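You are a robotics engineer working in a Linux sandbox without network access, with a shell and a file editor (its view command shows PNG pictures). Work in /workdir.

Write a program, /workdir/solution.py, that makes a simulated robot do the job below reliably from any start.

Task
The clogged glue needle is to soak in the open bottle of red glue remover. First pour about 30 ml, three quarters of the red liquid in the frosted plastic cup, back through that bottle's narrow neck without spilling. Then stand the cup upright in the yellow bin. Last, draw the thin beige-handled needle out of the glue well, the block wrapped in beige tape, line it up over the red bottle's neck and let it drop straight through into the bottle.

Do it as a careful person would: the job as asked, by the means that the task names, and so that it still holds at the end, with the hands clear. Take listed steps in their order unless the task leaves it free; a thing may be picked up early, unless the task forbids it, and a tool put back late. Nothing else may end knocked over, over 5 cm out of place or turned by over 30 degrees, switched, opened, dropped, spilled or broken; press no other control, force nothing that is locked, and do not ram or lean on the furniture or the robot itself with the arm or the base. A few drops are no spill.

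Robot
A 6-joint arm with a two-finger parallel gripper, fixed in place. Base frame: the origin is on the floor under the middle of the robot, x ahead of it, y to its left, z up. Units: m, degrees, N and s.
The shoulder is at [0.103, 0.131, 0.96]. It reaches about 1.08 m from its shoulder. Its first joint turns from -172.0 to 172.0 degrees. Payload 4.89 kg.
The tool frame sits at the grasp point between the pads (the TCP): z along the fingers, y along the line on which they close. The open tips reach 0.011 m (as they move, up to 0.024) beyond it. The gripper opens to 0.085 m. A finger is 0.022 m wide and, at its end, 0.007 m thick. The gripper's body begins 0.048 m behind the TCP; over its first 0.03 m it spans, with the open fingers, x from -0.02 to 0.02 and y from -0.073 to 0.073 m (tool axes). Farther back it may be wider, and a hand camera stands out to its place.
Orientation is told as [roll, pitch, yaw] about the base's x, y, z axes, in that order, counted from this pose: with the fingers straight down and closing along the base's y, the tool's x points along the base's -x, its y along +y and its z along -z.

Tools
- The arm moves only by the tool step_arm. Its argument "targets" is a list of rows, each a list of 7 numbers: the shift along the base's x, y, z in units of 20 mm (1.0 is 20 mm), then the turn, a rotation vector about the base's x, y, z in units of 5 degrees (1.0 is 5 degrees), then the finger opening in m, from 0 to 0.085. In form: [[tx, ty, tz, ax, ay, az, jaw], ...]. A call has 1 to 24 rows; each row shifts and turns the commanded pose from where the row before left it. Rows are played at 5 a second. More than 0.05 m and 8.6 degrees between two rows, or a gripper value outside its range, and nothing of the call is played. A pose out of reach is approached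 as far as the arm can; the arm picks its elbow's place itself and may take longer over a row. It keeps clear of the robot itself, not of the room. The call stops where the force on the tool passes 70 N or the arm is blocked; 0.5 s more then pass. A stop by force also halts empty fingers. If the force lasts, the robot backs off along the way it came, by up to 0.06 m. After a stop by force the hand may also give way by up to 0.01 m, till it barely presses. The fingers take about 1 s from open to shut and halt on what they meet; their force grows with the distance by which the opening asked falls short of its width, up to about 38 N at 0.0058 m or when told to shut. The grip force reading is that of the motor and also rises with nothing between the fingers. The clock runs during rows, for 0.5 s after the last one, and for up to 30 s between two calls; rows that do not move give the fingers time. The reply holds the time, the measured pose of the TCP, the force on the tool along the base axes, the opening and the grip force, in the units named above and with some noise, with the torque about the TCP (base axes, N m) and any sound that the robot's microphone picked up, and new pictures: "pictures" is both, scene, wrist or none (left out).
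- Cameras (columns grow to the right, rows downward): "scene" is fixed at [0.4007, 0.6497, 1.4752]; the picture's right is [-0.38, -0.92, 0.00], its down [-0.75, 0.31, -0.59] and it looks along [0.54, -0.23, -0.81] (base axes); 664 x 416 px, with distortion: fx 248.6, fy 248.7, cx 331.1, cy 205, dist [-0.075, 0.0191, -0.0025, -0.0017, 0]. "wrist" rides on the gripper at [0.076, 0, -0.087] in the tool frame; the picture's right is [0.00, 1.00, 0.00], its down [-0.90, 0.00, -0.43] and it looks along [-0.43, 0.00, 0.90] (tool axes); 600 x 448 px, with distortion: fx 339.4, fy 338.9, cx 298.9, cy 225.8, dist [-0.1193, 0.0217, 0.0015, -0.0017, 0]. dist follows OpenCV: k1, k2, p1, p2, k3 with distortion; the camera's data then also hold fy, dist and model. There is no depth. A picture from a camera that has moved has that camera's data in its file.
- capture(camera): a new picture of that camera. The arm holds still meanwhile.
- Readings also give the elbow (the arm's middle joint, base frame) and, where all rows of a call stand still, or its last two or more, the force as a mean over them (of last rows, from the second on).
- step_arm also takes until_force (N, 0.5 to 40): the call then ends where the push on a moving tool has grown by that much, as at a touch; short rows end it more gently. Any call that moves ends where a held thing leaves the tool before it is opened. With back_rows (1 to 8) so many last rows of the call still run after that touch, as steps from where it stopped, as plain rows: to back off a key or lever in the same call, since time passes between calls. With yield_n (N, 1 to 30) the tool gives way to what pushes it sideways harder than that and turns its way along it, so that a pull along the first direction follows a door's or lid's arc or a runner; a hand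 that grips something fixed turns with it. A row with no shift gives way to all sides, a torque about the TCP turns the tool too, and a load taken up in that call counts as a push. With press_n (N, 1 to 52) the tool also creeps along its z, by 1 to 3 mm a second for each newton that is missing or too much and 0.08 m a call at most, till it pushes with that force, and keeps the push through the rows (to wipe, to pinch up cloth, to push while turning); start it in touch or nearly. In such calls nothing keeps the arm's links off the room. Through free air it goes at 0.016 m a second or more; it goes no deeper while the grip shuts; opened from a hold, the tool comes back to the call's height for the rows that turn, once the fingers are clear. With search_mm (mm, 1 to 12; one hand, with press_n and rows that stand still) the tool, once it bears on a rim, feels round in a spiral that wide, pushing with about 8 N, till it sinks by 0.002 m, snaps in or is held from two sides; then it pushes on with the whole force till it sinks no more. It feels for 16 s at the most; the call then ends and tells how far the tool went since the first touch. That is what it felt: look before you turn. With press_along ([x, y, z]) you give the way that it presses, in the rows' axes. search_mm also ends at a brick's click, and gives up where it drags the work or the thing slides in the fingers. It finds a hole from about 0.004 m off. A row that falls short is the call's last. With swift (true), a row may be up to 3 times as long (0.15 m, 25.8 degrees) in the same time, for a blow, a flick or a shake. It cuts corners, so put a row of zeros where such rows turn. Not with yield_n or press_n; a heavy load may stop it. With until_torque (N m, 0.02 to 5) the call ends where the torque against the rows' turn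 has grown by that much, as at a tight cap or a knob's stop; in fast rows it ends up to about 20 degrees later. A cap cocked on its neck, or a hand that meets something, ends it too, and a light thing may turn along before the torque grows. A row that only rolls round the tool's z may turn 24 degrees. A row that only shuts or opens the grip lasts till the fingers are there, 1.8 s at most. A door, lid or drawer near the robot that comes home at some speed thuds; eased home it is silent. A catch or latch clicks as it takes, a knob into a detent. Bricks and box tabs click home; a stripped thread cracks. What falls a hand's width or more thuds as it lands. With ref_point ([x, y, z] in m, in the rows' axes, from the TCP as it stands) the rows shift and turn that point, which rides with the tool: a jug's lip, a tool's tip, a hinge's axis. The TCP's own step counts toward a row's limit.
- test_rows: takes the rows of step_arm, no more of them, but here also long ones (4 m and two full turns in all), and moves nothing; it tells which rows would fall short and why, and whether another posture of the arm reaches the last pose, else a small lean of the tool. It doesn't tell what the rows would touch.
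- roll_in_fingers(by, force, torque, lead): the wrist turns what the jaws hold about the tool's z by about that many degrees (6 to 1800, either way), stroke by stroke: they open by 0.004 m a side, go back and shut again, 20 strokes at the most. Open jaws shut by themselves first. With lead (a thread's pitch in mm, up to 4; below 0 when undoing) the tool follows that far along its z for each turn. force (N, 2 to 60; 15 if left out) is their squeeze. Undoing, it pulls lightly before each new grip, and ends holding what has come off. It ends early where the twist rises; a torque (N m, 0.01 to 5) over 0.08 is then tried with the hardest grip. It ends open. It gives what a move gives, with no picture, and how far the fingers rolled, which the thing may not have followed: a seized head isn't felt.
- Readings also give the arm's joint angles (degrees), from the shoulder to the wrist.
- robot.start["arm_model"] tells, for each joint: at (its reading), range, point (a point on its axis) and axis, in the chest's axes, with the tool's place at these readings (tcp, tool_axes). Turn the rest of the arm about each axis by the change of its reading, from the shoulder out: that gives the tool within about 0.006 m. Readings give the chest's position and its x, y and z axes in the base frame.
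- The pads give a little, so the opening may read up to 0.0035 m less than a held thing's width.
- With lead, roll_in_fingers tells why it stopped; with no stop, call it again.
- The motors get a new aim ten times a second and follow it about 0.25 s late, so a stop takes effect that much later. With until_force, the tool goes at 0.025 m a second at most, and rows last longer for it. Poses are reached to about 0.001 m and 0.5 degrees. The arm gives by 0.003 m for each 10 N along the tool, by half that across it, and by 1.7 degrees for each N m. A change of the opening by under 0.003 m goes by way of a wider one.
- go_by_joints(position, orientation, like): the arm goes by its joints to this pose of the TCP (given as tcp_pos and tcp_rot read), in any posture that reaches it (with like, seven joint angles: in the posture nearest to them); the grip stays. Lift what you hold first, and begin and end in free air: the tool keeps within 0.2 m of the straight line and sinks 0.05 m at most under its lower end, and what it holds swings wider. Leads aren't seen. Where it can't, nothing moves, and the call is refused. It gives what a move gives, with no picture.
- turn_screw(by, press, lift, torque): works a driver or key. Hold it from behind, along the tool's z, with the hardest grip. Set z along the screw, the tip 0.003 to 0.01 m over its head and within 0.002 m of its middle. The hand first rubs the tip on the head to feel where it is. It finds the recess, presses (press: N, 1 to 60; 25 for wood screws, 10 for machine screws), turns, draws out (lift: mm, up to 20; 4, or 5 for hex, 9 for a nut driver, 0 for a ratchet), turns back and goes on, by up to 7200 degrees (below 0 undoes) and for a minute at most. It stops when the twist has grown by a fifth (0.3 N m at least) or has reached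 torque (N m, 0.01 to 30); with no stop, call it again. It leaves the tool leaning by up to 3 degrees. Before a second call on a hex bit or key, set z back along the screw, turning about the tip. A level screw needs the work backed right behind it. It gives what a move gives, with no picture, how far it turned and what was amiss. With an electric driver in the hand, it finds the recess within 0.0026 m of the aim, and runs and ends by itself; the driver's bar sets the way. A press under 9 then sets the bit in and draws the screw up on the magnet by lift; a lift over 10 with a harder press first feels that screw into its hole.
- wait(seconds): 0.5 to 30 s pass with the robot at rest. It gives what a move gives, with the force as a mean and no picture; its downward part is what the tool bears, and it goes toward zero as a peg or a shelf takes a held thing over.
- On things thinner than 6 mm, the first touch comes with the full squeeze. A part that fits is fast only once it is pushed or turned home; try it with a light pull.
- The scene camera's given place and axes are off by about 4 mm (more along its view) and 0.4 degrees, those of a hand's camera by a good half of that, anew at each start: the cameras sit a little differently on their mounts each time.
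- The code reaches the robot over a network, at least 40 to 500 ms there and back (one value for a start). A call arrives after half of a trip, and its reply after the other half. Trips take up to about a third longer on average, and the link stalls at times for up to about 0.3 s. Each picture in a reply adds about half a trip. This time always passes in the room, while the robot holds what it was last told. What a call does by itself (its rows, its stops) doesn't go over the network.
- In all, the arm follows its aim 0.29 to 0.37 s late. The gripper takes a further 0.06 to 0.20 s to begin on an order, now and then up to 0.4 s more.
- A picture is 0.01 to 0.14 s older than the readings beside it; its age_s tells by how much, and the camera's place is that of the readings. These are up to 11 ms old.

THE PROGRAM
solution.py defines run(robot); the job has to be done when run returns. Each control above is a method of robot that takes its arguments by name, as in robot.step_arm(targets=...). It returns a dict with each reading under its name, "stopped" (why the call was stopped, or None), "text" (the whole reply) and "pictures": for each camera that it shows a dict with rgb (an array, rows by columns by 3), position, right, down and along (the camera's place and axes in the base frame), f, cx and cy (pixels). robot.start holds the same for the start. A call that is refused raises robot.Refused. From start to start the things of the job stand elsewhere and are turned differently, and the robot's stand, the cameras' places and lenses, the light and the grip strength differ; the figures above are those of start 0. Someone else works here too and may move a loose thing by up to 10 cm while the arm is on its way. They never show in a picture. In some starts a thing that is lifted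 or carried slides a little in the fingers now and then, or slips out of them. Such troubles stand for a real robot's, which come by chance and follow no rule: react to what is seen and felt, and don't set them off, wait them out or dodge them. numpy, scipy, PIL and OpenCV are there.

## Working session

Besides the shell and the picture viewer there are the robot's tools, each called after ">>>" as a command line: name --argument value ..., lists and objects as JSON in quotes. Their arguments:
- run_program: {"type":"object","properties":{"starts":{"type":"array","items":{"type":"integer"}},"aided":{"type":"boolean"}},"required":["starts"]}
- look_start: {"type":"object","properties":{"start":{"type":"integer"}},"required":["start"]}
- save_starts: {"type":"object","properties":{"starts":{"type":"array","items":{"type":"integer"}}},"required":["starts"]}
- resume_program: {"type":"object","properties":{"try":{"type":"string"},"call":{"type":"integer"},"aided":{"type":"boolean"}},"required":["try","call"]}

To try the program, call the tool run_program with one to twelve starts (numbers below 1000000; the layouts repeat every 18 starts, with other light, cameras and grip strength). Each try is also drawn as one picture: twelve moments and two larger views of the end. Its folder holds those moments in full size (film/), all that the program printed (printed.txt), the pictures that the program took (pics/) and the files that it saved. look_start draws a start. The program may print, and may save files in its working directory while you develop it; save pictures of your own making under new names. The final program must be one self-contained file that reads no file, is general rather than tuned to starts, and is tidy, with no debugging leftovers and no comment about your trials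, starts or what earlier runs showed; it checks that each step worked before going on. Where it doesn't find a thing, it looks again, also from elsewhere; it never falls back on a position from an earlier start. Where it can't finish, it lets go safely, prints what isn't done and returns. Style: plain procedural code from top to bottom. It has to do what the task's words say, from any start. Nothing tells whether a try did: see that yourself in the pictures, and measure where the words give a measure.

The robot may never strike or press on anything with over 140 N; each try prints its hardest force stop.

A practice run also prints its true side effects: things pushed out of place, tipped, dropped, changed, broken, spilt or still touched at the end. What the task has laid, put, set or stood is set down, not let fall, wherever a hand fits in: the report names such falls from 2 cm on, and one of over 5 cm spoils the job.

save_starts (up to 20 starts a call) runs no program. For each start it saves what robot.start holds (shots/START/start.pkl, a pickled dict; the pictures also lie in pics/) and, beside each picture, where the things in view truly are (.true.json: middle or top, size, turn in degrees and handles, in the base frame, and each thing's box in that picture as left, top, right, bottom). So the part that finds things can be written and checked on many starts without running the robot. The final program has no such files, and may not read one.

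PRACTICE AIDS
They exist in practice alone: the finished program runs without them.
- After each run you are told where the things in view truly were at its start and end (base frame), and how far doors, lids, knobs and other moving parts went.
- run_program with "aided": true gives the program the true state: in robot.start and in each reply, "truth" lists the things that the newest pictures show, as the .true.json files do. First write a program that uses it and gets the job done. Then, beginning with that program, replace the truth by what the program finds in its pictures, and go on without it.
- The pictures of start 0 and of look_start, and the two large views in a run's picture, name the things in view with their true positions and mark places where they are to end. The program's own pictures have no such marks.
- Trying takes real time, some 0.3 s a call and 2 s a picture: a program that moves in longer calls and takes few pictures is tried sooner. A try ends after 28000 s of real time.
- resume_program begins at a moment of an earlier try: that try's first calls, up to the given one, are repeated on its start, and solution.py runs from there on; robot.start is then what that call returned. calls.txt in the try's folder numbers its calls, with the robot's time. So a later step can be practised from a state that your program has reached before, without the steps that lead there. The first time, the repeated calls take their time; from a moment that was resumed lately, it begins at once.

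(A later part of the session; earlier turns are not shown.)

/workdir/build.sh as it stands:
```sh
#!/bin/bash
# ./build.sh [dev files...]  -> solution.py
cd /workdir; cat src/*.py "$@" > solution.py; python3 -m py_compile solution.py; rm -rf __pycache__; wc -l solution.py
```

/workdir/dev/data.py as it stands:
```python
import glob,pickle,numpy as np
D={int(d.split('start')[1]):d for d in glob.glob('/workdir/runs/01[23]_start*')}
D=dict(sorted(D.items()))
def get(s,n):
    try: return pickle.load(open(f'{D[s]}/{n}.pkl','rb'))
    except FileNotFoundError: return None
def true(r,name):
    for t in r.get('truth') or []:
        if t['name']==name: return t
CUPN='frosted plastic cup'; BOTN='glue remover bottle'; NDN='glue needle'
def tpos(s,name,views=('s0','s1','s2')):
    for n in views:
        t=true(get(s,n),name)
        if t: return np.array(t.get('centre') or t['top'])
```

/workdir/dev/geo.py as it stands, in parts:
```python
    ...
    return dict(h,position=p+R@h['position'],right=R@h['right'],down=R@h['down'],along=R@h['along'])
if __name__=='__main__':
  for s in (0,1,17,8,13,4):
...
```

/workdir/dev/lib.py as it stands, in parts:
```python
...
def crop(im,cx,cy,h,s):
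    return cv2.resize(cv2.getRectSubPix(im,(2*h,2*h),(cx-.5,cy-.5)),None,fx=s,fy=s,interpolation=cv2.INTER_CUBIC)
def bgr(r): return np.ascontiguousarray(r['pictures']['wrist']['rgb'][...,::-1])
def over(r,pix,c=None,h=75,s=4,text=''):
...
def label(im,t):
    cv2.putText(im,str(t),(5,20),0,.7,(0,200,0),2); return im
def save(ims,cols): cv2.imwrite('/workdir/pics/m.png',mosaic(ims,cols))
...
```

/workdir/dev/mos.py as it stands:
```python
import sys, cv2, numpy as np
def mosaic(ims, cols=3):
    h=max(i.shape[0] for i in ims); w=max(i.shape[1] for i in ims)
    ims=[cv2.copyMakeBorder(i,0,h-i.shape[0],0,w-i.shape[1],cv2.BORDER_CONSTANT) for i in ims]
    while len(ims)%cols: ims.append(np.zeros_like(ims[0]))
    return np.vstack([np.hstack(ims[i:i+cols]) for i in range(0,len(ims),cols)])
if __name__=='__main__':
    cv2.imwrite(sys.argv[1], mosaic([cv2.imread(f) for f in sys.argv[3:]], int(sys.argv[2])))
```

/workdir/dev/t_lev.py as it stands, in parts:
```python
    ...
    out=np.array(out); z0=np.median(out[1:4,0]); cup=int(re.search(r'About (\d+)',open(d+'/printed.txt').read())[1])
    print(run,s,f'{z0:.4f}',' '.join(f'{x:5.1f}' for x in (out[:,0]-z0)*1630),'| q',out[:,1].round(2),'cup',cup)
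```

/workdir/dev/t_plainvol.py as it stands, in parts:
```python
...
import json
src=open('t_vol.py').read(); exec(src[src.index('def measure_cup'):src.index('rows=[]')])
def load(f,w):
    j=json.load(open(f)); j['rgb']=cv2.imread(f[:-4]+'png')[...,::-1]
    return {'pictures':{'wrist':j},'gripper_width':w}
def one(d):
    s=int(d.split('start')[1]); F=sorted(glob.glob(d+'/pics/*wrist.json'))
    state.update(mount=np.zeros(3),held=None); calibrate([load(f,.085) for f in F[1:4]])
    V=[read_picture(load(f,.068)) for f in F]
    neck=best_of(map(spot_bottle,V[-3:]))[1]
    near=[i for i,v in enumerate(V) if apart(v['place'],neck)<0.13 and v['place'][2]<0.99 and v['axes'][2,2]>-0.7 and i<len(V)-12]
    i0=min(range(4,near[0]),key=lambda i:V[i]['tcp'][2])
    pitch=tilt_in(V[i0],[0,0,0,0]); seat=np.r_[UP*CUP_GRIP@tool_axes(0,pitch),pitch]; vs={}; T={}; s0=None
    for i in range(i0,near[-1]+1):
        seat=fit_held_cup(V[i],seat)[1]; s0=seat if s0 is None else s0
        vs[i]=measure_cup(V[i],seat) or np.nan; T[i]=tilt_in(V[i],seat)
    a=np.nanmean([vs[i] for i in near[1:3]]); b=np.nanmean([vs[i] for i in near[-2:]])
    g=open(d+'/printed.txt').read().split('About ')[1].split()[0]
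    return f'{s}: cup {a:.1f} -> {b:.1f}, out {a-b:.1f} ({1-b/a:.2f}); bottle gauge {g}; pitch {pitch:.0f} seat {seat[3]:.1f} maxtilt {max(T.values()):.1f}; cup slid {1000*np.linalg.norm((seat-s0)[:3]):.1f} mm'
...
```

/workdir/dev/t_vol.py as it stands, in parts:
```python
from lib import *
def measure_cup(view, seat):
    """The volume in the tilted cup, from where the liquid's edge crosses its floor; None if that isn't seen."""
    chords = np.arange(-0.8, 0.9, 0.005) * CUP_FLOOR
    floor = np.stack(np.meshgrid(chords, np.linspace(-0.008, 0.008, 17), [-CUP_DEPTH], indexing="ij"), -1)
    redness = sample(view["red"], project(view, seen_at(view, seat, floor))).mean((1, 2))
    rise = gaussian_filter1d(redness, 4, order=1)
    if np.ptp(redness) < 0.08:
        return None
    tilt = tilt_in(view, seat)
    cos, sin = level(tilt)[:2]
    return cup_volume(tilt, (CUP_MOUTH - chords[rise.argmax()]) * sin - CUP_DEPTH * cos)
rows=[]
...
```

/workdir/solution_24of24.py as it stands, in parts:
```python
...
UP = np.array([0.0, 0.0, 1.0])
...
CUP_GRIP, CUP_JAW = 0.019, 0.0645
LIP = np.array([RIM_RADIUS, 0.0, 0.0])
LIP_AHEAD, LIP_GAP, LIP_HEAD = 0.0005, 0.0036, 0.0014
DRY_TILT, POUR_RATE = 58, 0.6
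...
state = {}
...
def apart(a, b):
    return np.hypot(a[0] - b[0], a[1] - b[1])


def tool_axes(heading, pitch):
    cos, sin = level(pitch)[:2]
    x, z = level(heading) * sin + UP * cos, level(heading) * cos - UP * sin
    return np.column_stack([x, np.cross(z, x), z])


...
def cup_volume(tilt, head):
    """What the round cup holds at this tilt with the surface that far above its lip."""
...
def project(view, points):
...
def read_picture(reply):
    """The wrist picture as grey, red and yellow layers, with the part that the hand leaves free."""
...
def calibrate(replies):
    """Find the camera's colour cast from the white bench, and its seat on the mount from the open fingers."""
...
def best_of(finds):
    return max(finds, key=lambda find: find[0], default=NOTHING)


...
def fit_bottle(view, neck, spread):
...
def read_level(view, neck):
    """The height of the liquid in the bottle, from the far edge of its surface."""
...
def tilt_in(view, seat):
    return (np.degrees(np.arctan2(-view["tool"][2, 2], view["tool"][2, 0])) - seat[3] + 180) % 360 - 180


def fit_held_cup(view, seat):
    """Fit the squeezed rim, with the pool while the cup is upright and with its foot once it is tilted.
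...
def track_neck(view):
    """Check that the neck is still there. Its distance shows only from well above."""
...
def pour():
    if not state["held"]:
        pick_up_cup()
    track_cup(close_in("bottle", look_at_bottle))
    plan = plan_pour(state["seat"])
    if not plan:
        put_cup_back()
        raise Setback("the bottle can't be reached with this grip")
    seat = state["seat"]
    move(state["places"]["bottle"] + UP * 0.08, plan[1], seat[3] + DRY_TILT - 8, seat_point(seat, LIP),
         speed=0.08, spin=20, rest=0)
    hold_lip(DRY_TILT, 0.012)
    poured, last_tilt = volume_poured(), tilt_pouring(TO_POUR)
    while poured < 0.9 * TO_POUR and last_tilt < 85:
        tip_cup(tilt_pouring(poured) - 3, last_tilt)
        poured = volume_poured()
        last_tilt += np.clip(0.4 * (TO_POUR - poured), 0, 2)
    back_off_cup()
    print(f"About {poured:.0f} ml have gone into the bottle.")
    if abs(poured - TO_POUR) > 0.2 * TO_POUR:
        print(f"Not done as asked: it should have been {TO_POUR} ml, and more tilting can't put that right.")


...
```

```bash
cd /workdir/dev && cat > t_seq.py <<'E'
from lib import *
import json
src=open('t_vol.py').read(); exec(src[src.index('def measure_cup'):src.index('rows=[]')])
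def load(f,w):
    j=json.load(open(f)); j['rgb']=cv2.imread(f[:-4]+'png')[...,::-1]
    return {'pictures':{'wrist':j},'gripper_width':w}
def one(d):
    s=int(d.split('start')[1]); F=sorted(glob.glob(d+'/pics/*wrist.json'))
    state.update(mount=np.zeros(3),held=None); calibrate([load(f,.085) for f in F[1:4]])
    R=[load(f,.068) for f in F]; V=[read_picture(r) for r in R]
    neck=best_of(map(spot_bottle,V[-3:]))[1]
    near=[i for i,v in enumerate(V) if apart(v['place'],neck)<0.13 and v['place'][2]<0.99 and v['axes'][2,2]>-0.7 and i<len(V)-12]
    near=[i for k,i in enumerate(near) if i==near[0]+k]
    i0=min(range(4,near[0]),key=lambda i:V[i]['tcp'][2])
    pitch=tilt_in(V[i0],[0,0,0,0]); seat=np.r_[UP*CUP_GRIP@tool_axes(0,pitch),pitch]; rows=[]; ims=[]
    state['places']={'bottle':fit_bottle(V[near[0]],neck,.003)[1]}
    for i in range(i0,near[-1]+1):
        seat=fit_held_cup(V[i],seat)[1]
        if i in near[1:]:
            track_neck(V[i]); nk=state['places']['bottle']
            rows.append([tilt_in(V[i],seat),seat[3],measure_cup(V[i],seat) or np.nan,read_level(V[i],nk)[1]])
            ims.append(label(np.ascontiguousarray(crop(bgr(R[i]),*project(V[i],nk-UP*.006),90,1)[::-1,::-1][:,35:-35]),f'{rows[-1][0]:.1f}'))
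    o=np.array(rows); o[:,3]=(o[:,3]-o[:2,3].mean())*1630
    return s,o,ims
from multiprocessing import Pool
if __name__=='__main__':
  with Pool(4) as p: res=p.map(one,[glob.glob(f'/workdir/runs/0*_start{s}')[-1] for s in sys.argv[1:]])
  ims=[]
  for s,o,im in res:
    print(s)
    for n,c in zip(('tilt','seat','cup','level'),o.T): print(f' {n:6}',' '.join(f'{x:5.1f}' for x in c))
    ims+=im[-14:-2]
  save(ims,12)
E
OMP_NUM_THREADS=1 python3 t_seq.py 53 55 67 52 71 56; python3 -c "
from lib import *
for h in (0,.0005,.001,.0014,.002,.003): print(h,[round(cup_volume(t,h),1) for t in range(66,84)])"
```

```text
53
 tilt    59.6  62.8  67.1  67.7  69.5  70.4  71.7  72.6  74.0  75.4  76.5  78.4  79.4  80.5  80.6  70.4  60.6  63.0
 seat    70.1  70.0  70.4  71.1  71.0  71.0  70.9  71.1  71.0  70.9  71.0  70.8  70.8  70.9  70.8  70.2  70.1  70.1
 cup     37.6  39.2  41.3  42.5  43.4  42.0   1.4   2.2   2.4   1.5   0.9   1.4   1.9   1.4   1.2  12.1  12.9  13.5
 level    0.2  -0.2  -0.3  -0.3   2.8   3.6   5.5   8.3  13.2  18.3  23.2  25.7  27.6  29.8  28.5  27.6  26.8  27.0
55
 tilt    59.7  62.7  67.0  68.6  69.1  70.0  71.0  73.5  74.4  76.1  76.7  78.1  79.4  80.1  80.2  69.0  59.7  62.7
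 seat    70.3  70.2  70.6  70.6  71.1  71.2  71.2  70.4  70.5  70.5  70.5  70.6  70.4  70.4  70.3  70.9  70.7  70.6
 cup     37.3  37.5  39.1  38.7  37.8  36.9  36.9  32.3  27.1  24.6  22.9  18.3  15.9  14.5  13.8  11.7  12.6  13.5
 level    0.0   0.0   0.5  -0.3  -0.8   4.5   5.3  11.3  16.6  20.2  23.0  26.3  29.2  29.6  28.7  27.8  27.9  27.4
67
 tilt    59.8  62.7  66.4  68.1  69.5  71.0  72.2  73.3  75.2  76.1  77.1  78.2  79.8  80.8  80.7  70.1  60.8  63.1
 seat    70.2  70.3  71.2  71.2  71.1  71.1  71.2  71.1  70.8  70.9  70.9  70.9  70.9  70.9  71.0  70.7  70.0  70.7
 cup     37.4  38.5  41.8  42.4  40.7   0.8  32.2   0.6   1.7  26.1   1.6   2.1   1.9  15.6  15.4  11.3  11.2  12.5
 level   -0.1   0.1   0.2  -0.1   3.2   1.5   5.7  10.4  17.5  21.4  23.8  26.3  29.2  31.3  28.8  25.2  27.7  28.0
52
 tilt    59.4  63.0  67.5  67.8  69.3  70.6  72.1  73.0  74.6  75.8  77.2  78.1  79.7  81.1  80.9  69.7  61.3  63.8
 seat    70.2  69.9  70.2  71.0  71.2  71.2  71.3  71.3  71.4  71.3  71.3  71.4  71.1  70.8  71.0  71.9  70.5  70.3
 cup     38.0  37.3  40.1  43.2  42.2   3.3   3.4 129.7   4.4   5.2   4.2   6.1   5.1  45.6  45.6   9.6   6.1   6.8
 level    0.0   0.0   0.2  -0.3   0.3   4.9   7.4  12.2  15.4  18.0  22.1  26.0  28.1  32.3  34.3  29.5  30.9  31.0
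71
 tilt    58.6  62.0  66.7  67.3  69.0  70.2  71.6  73.2  74.8  75.9  77.4  78.4  80.0  81.2  81.2  69.3  60.8  63.2
 seat    71.7  71.8  71.9  72.7  72.6  72.7  72.7  72.6  72.4  72.3  72.3  72.4  72.3  72.3  72.3  73.1  71.5  71.7
 cup     37.4  39.5   1.6  42.5  43.7   2.7   3.3   3.0  29.8   1.3   1.3   1.4  16.8   3.3   2.5   8.4   4.5   6.0
 level    0.0   0.0  -0.2   0.0   0.3   4.4   6.0  10.3  17.4  19.3  22.3  25.1  32.1  34.0  36.2  23.8  31.8  31.8
56
 tilt    59.9  62.8  67.1  68.0  69.2  70.7  72.3  73.8  75.1  75.7  77.0  78.5  79.6  80.7  80.8  69.2  60.3  63.2
 seat    70.0  70.0  70.2  70.7  70.8  70.6  70.7  70.5  70.6  70.6  70.6  70.6  70.6  70.7  70.6  71.2  70.3  70.4
 cup     38.1  38.8  41.5  42.0  42.1   1.1   0.9   2.8   2.0   1.8   2.8   2.6   2.6   2.4  14.3  10.1   7.6   7.4
 level    0.0   0.0  -0.5   0.2   3.0   5.3   7.5  10.7  13.5  17.9  20.4  24.1  27.3  31.7  32.0  22.9  29.9  29.3
0 [np.float64(52.1), np.float64(48.1), np.float64(44.3), np.float64(40.6), np.float64(36.9), np.float64(33.4), np.float64(30.1), np.float64(26.8), np.float64(23.7), np.float64(20.7), np.float64(17.9), np.float64(15.2), np.float64(12.6), np.float64(10.2), np.float64(8.0), np.float64(6.0), np.float64(4.1), np.float64(2.5)]
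0.0005 [np.float64(54.3), np.float64(50.3), np.float64(46.4), np.float64(42.6), np.float64(39.0), np.float64(35.4), np.float64(32.0), np.float64(28.7), np.float64(25.5), np.float64(22.4), np.float64(19.5), np.float64(16.7), np.float64(14.1), np.float64(11.6), np.float64(9.3), np.float64(7.1), np.float64(5.2), np.float64(3.5)]
0.001 [np.float64(56.6), np.float64(52.6), np.float64(48.6), np.float64(44.8), np.float64(41.1), np.float64(37.4), np.float64(33.9), np.float64(30.6), np.float64(27.3), np.float64(24.2), np.float64(21.2), np.float64(18.3), np.float64(15.6), np.float64(13.1), np.float64(10.6), np.float64(8.4), np.float64(6.4), np.float64(4.5)]
0.0014 [np.float64(58.5), np.float64(54.4), np.float64(50.4), np.float64(46.5), np.float64(42.8), np.float64(39.1), np.float64(35.6), np.float64(32.1), np.float64(28.8), np.float64(25.7), np.float64(22.6), np.float64(19.7), np.float64(16.9), np.float64(14.3), np.float64(11.8), np.float64(9.5), np.float64(7.3), np.float64(5.4)]
0.002 [np.float64(61.4), np.float64(57.2), np.float64(53.1), np.float64(49.2), np.float64(45.4), np.float64(41.6), np.float64(38.0), np.float64(34.5), np.float64(31.2), np.float64(27.9), np.float64(24.8), np.float64(21.8), np.float64(18.9), np.float64(16.2), np.float64(13.6), np.float64(11.2), np.float64(8.9), np.float64(6.9)]
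0.003 [np.float64(66.2), np.float64(62.0), np.float64(57.8), np.float64(53.8), np.float64(49.8), np.float64(46.0), np.float64(42.3), np.float64(38.7), np.float64(35.2), np.float64(31.8), np.float64(28.6), np.float64(25.4), np.float64(22.4), np.float64(19.6), np.float64(16.8), np.float64(14.2), np.float64(11.8), np.float64(9.6)]
```

View /workdir/pics/m.png

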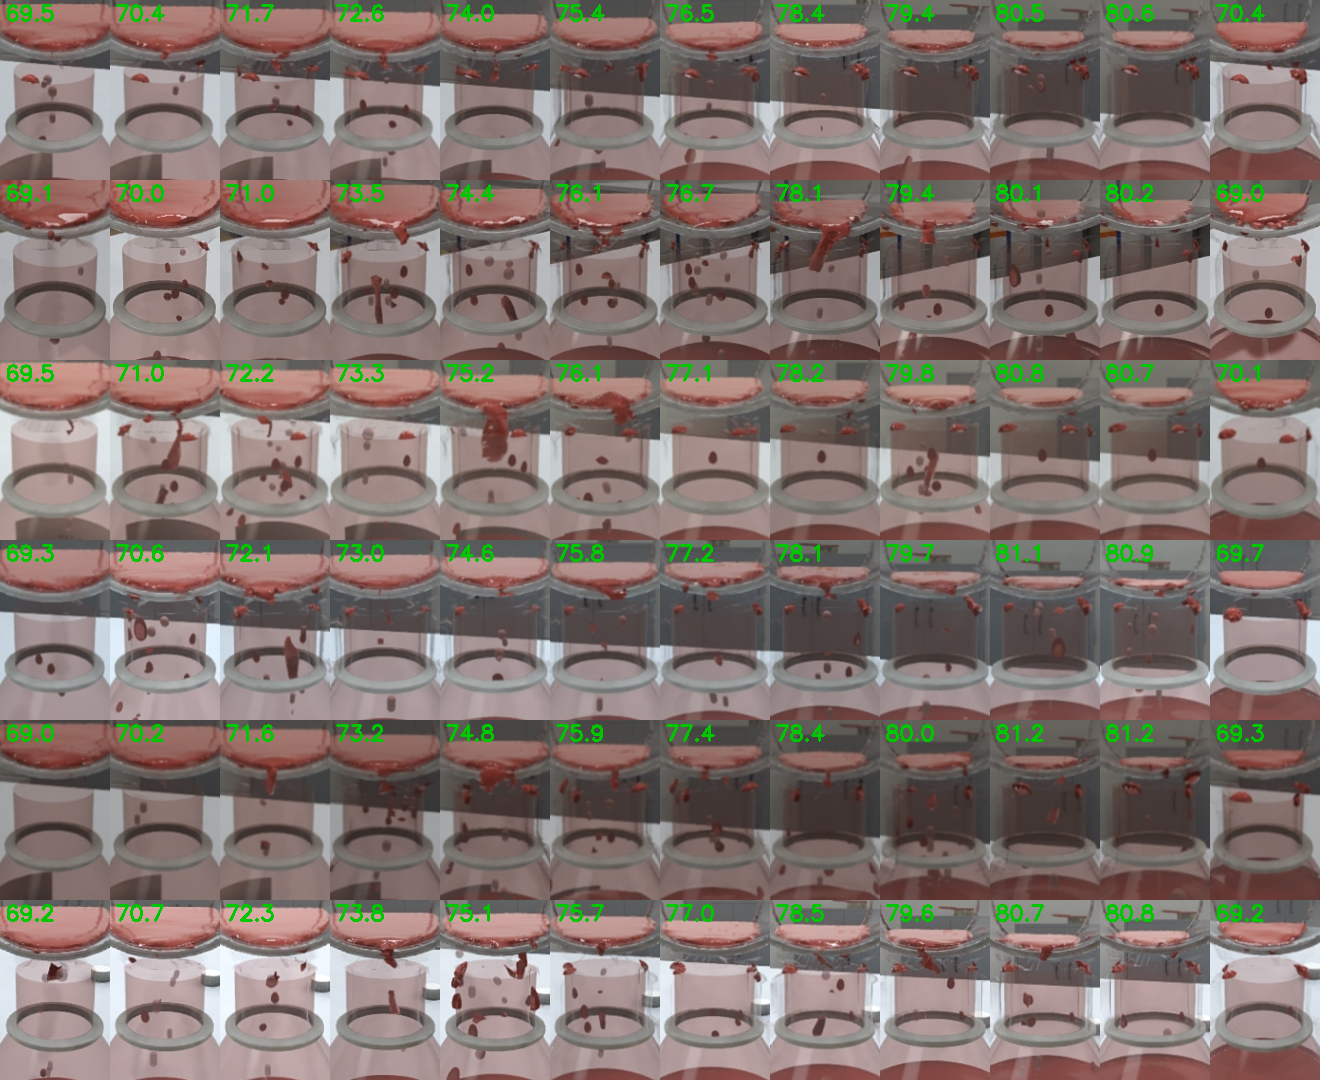

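```bash
cd /workdir/dev && cat > t_seq2.py <<'E'
from t_seq import *
def f(d):
    try: s,o,_=one(d); return s,o
    except Exception as e: return int(d.split('start')[1]),None
if __name__=='__main__':
  with Pool(4) as p: res=p.map(f,[d for r in sys.argv[1:] for d in sorted(glob.glob(f'/workdir/runs/{int(r):03d}_start*'))])
  pickle.dump(res,open('/tmp/seq.pkl','wb'))
E
nproc; time OMP_NUM_THREADS=1 python3 t_seq2.py 29 30 31 32; python3 - <<'E'
import pickle,numpy as np
res=pickle.load(open('/tmp/seq.pkl','rb')); rows=[]
for s,o in res:
    if o is None: print('fail',s); continue
    rows.append([s,np.nanmean(o[-2:,2]),o[-2:,3].mean(),*o[-9:-3,3],o[-4,0]])
r=np.array(rows); r=r[np.argsort(r[:,1])]
for x in r: print(f'{x[0]:.0f} left {x[1]:4.1f} g {x[2]:4.1f} |',' '.join(f'{y:4.1f}' for y in x[3:9]),f'| {x[9]:.1f}')
for k,n in ((2,'g60'),(7,'last moving'),(8,'hold')):
    p=np.polyfit(r[:,k],r[:,1],1); print(n,p,np.std(np.polyval(p,r[:,k])-r[:,1]),'sum',np.median(r[:,k]+r[:,1]),np.std(r[:,k]+r[:,1]))
print(r[:,1].std())
E
```

```text
2
40 left  5.0 g 31.2 | 27.2 27.2 29.7 32.5 33.2 35.7 | 81.9
71 left  5.3 g 31.8 | 19.3 22.3 25.1 32.1 34.0 36.2 | 81.2
24 left  5.7 g 31.0 | 27.2 27.4 27.4 31.0 33.5 34.4 | 82.1
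44 left  6.0 g 31.5 | 22.2 25.3 25.3 30.8 33.3 35.8 | 81.0
25 left  6.1 g 31.4 | 19.4 20.8 24.9 31.6 33.9 35.5 | 81.3
52 left  6.4 g 31.0 | 18.0 22.1 26.0 28.1 32.3 34.3 | 80.9
63 left  6.5 g 30.4 | 17.9 21.3 23.4 27.6 32.3 33.7 | 80.8
64 left  6.9 g 29.8 | 17.8 22.3 25.2 28.6 31.9 32.5 | 80.6
54 left  7.0 g 30.7 | 17.2 24.1 26.7 29.3 32.0 33.9 | 81.3
61 left  7.3 g 29.7 | 21.6 24.7 27.8 30.0 32.8 33.8 | 80.9
28 left  7.3 g 29.9 | 18.0 24.1 26.7 29.8 32.1 33.9 | 80.7
38 left  7.4 g 30.4 | 18.3 22.2 25.0 28.8 32.7 33.5 | 80.9
68 left  7.4 g 30.0 | 14.3 17.2 22.0 23.4 29.8 29.8 | 80.5
47 left  7.4 g 29.9 | 26.2 26.7 31.0 31.7 32.6 32.0 | 81.9
48 left  7.5 g 30.1 | 18.7 22.0 25.7 28.5 32.6 33.9 | 81.0
56 left  7.5 g 29.6 | 17.9 20.4 24.1 27.3 31.7 32.0 | 80.8
46 left  7.5 g 29.9 | 19.2 21.9 24.5 28.3 30.8 32.7 | 80.5
59 left  7.6 g 30.1 | 18.5 21.5 25.2 27.9 31.8 33.1 | 80.8
43 left  7.6 g 29.7 | 18.6 21.6 25.8 28.5 31.8 33.2 | 80.9
30 left  7.7 g 29.5 | 18.7 22.3 24.4 28.8 29.1 31.8 | 80.8
49 left  7.7 g 30.7 | 19.9 21.3 27.8 30.4 33.1 33.7 | 80.9
57 left  7.7 g 30.2 | 20.5 21.8 26.0 29.9 32.6 34.0 | 80.0
58 left  7.7 g 29.4 | 17.4 21.5 25.4 27.6 31.4 32.8 | 80.4
36 left  7.7 g 30.3 | 13.2 17.4 21.5 24.8 28.7 30.4 | 80.9
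33 left  7.8 g 29.2 | 20.7 21.5 25.2 29.3 30.7 33.2 | 80.5
60 left  7.8 g 30.3 | 28.5 28.9 32.2 33.2 33.5 31.0 | 81.9
62 left  7.8 g 29.9 | 14.7 18.3 20.7 24.0 28.7 29.9 | 80.9
39 left  7.9 g 30.3 | 18.3 24.1 26.2 30.1 32.8 33.9 | 80.7
27 left  8.0 g 29.8 | 16.5 19.8 22.6 26.2 31.7 32.9 | 80.8
70 left  8.1 g 30.1 | 19.5 22.5 26.7 28.6 31.4 33.9 | 81.0
29 left  8.5 g 29.5 | 19.8 22.0 25.6 27.9 30.9 32.8 | 80.7
35 left  8.6 g 29.2 | 19.4 23.0 25.0 28.3 31.9 32.7 | 81.0
34 left  8.9 g 28.9 | 17.3 21.7 25.2 28.1 31.9 32.4 | 79.7
32 left  9.0 g 29.7 | 19.1 23.4 26.2 28.2 32.0 32.8 | 80.1
50 left  9.0 g 28.7 | 16.9 22.3 25.5 27.5 31.3 32.2 | 80.5
69 left  9.2 g 28.6 | 16.5 19.9 24.3 26.3 30.4 32.0 | 80.5
31 left  9.2 g 28.2 | 20.4 22.7 25.2 27.4 31.2 30.9 | 80.7
41 left  9.3 g 28.5 | 18.0 21.2 25.2 29.1 31.8 32.2 | 80.5
42 left  9.4 g 27.8 | 18.0 21.8 25.9 28.9 29.3 31.8 | 80.2
26 left  9.5 g 28.5 | 17.5 21.4 25.0 28.3 32.2 30.0 | 80.5
66 left  9.5 g 28.0 | 17.7 21.6 25.1 27.9 31.0 31.5 | 80.5
65 left  9.9 g 28.1 | 18.0 22.3 25.0 28.3 31.9 30.2 | 80.7
51 left 10.0 g 28.1 | 17.5 20.8 24.4 28.1 31.0 31.0 | 80.5
67 left 11.8 g 27.8 | 21.4 23.8 26.3 29.2 31.3 28.8 | 80.7
37 left 12.9 g 27.7 | 14.7 20.0 24.4 26.7 30.3 30.3 | 80.9
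55 left 13.0 g 27.7 | 20.2 23.0 26.3 29.2 29.6 28.7 | 80.2
53 left 13.2 g 26.9 | 18.3 23.2 25.7 27.6 29.8 28.5 | 80.6
45 left 14.2 g 27.4 | 15.6 23.3 25.9 28.5 29.7 27.4 | 80.7
g60 [-1.52484011 53.37823648] 0.8322137290263597 sum 37.73723390195178 1.034064900722309
last moving [-0.83775565 34.8157714 ] 1.6258024562582774 sum 39.8446841719075 1.6399192251692523
hold [-0.83614203 35.41211088] 1.08823731626495 sum 41.00181364497337 1.1346785248394977
1.9678410101360304
real	1m28.299s
user	2m45.359s
sys	0m7.011s
```

```bash
cd /workdir/dev && cat > t_after.py <<'E'
from t_seq import *
ims=[]
for s in sys.argv[1:]:
    d=sorted(glob.glob(f'/workdir/runs/0*_start{s}'))[-1]
    F=sorted(glob.glob(d+'/pics/*wrist.json')); J=[json.load(open(f)) for f in F]
    k=max(range(len(J)-12),key=lambda i:J[i]['along'][2]+i*.004)
    for i in (k-1,k,k+2,k+3):
        im=cv2.imread(F[i][:-4]+'png')[::-1,::-1]
        ims.append(label(np.ascontiguousarray(im[140:420,220:380]),s))
save(ims,8)
E
python3 t_after.py 71 53 52 55 48 67 65 45
```

```text
(no output)
```

View /workdir/pics/m.png

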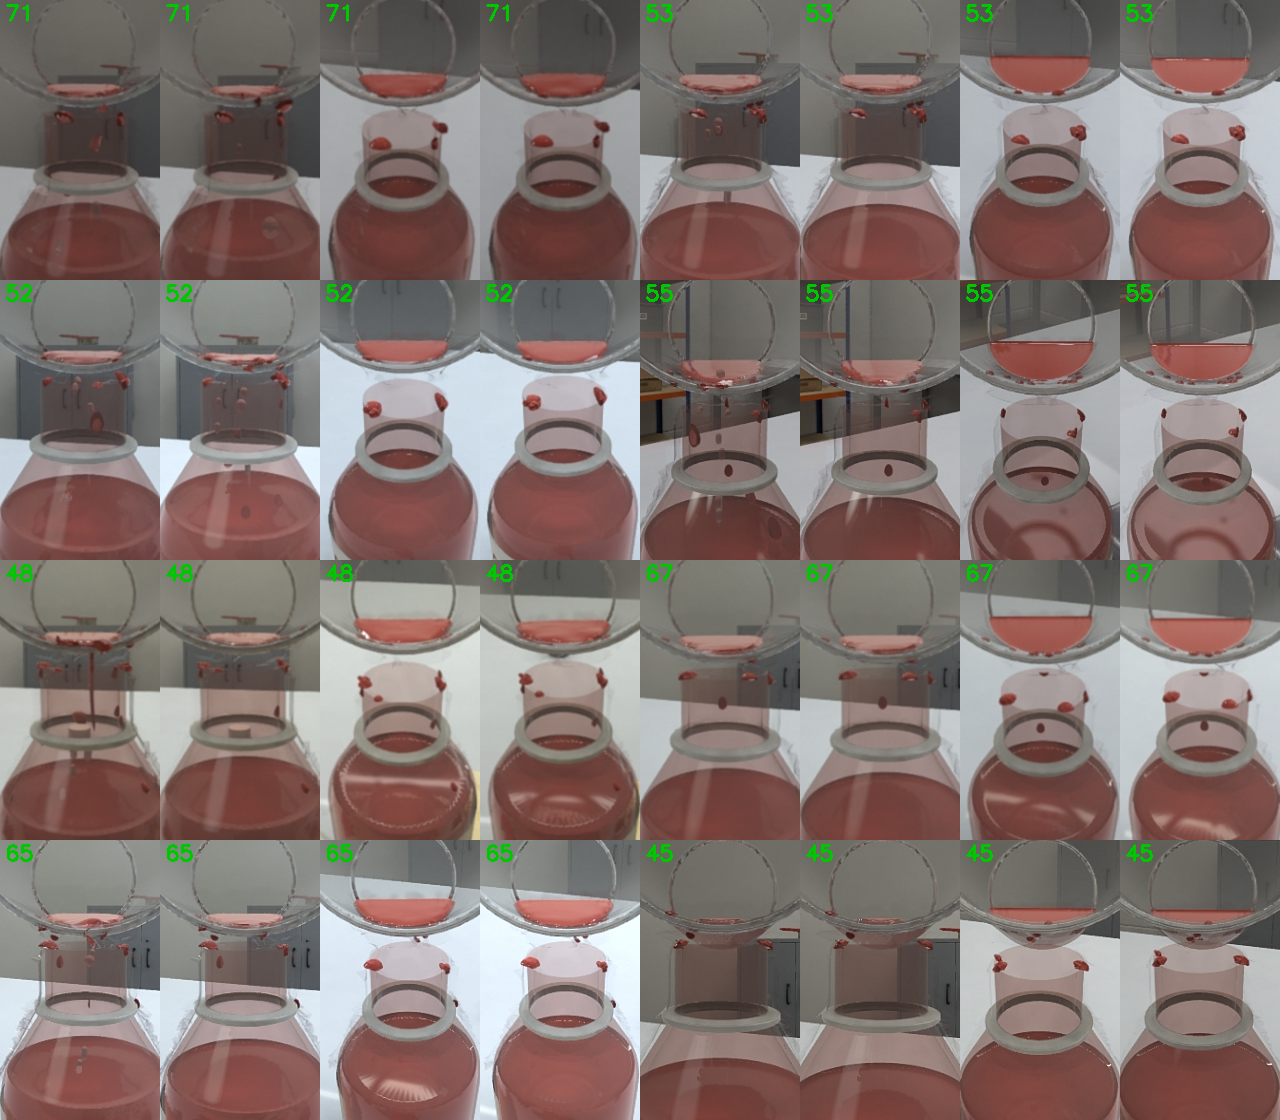

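```bash
cd /workdir && sed -i 's/LIP_AHEAD, LIP_GAP, LIP_HEAD = 0.0005, 0.0036, 0.0014/LIP_AHEAD, LIP_GAP, LIP_HEAD = 0.0005, 0.0036, 0.0017/' src/10_head.py && sed -i 's/while poured < 0.9 \* TO_POUR/while poured < 0.92 * TO_POUR/' src/50_job.py && ./build.sh && diff solution.py solution_24of24.py; mv solution_24of24.py dev/; md5sum solution.py; cd dev; python3 - <<'E'
from lib import *
F=sorted(glob.glob('/workdir/runs/032_start60/pics/*wrist.png'))[-20:]
save([label(cv2.resize(np.ascontiguousarray(cv2.imread(f)[::-1,::-1]),(270,202),interpolation=cv2.INTER_AREA),f[-13:-10]) for f in F],5)
E
```

```text
1208 solution.py
51c51
< LIP_AHEAD, LIP_GAP, LIP_HEAD = 0.0005, 0.0036, 0.0017
---
> LIP_AHEAD, LIP_GAP, LIP_HEAD = 0.0005, 0.0036, 0.0014
931c931
<     while poured < 0.92 * TO_POUR and last_tilt < 85:
---
>     while poured < 0.9 * TO_POUR and last_tilt < 85:
cdbe0d1d33751f6faaf0155579d09add  solution.py
```

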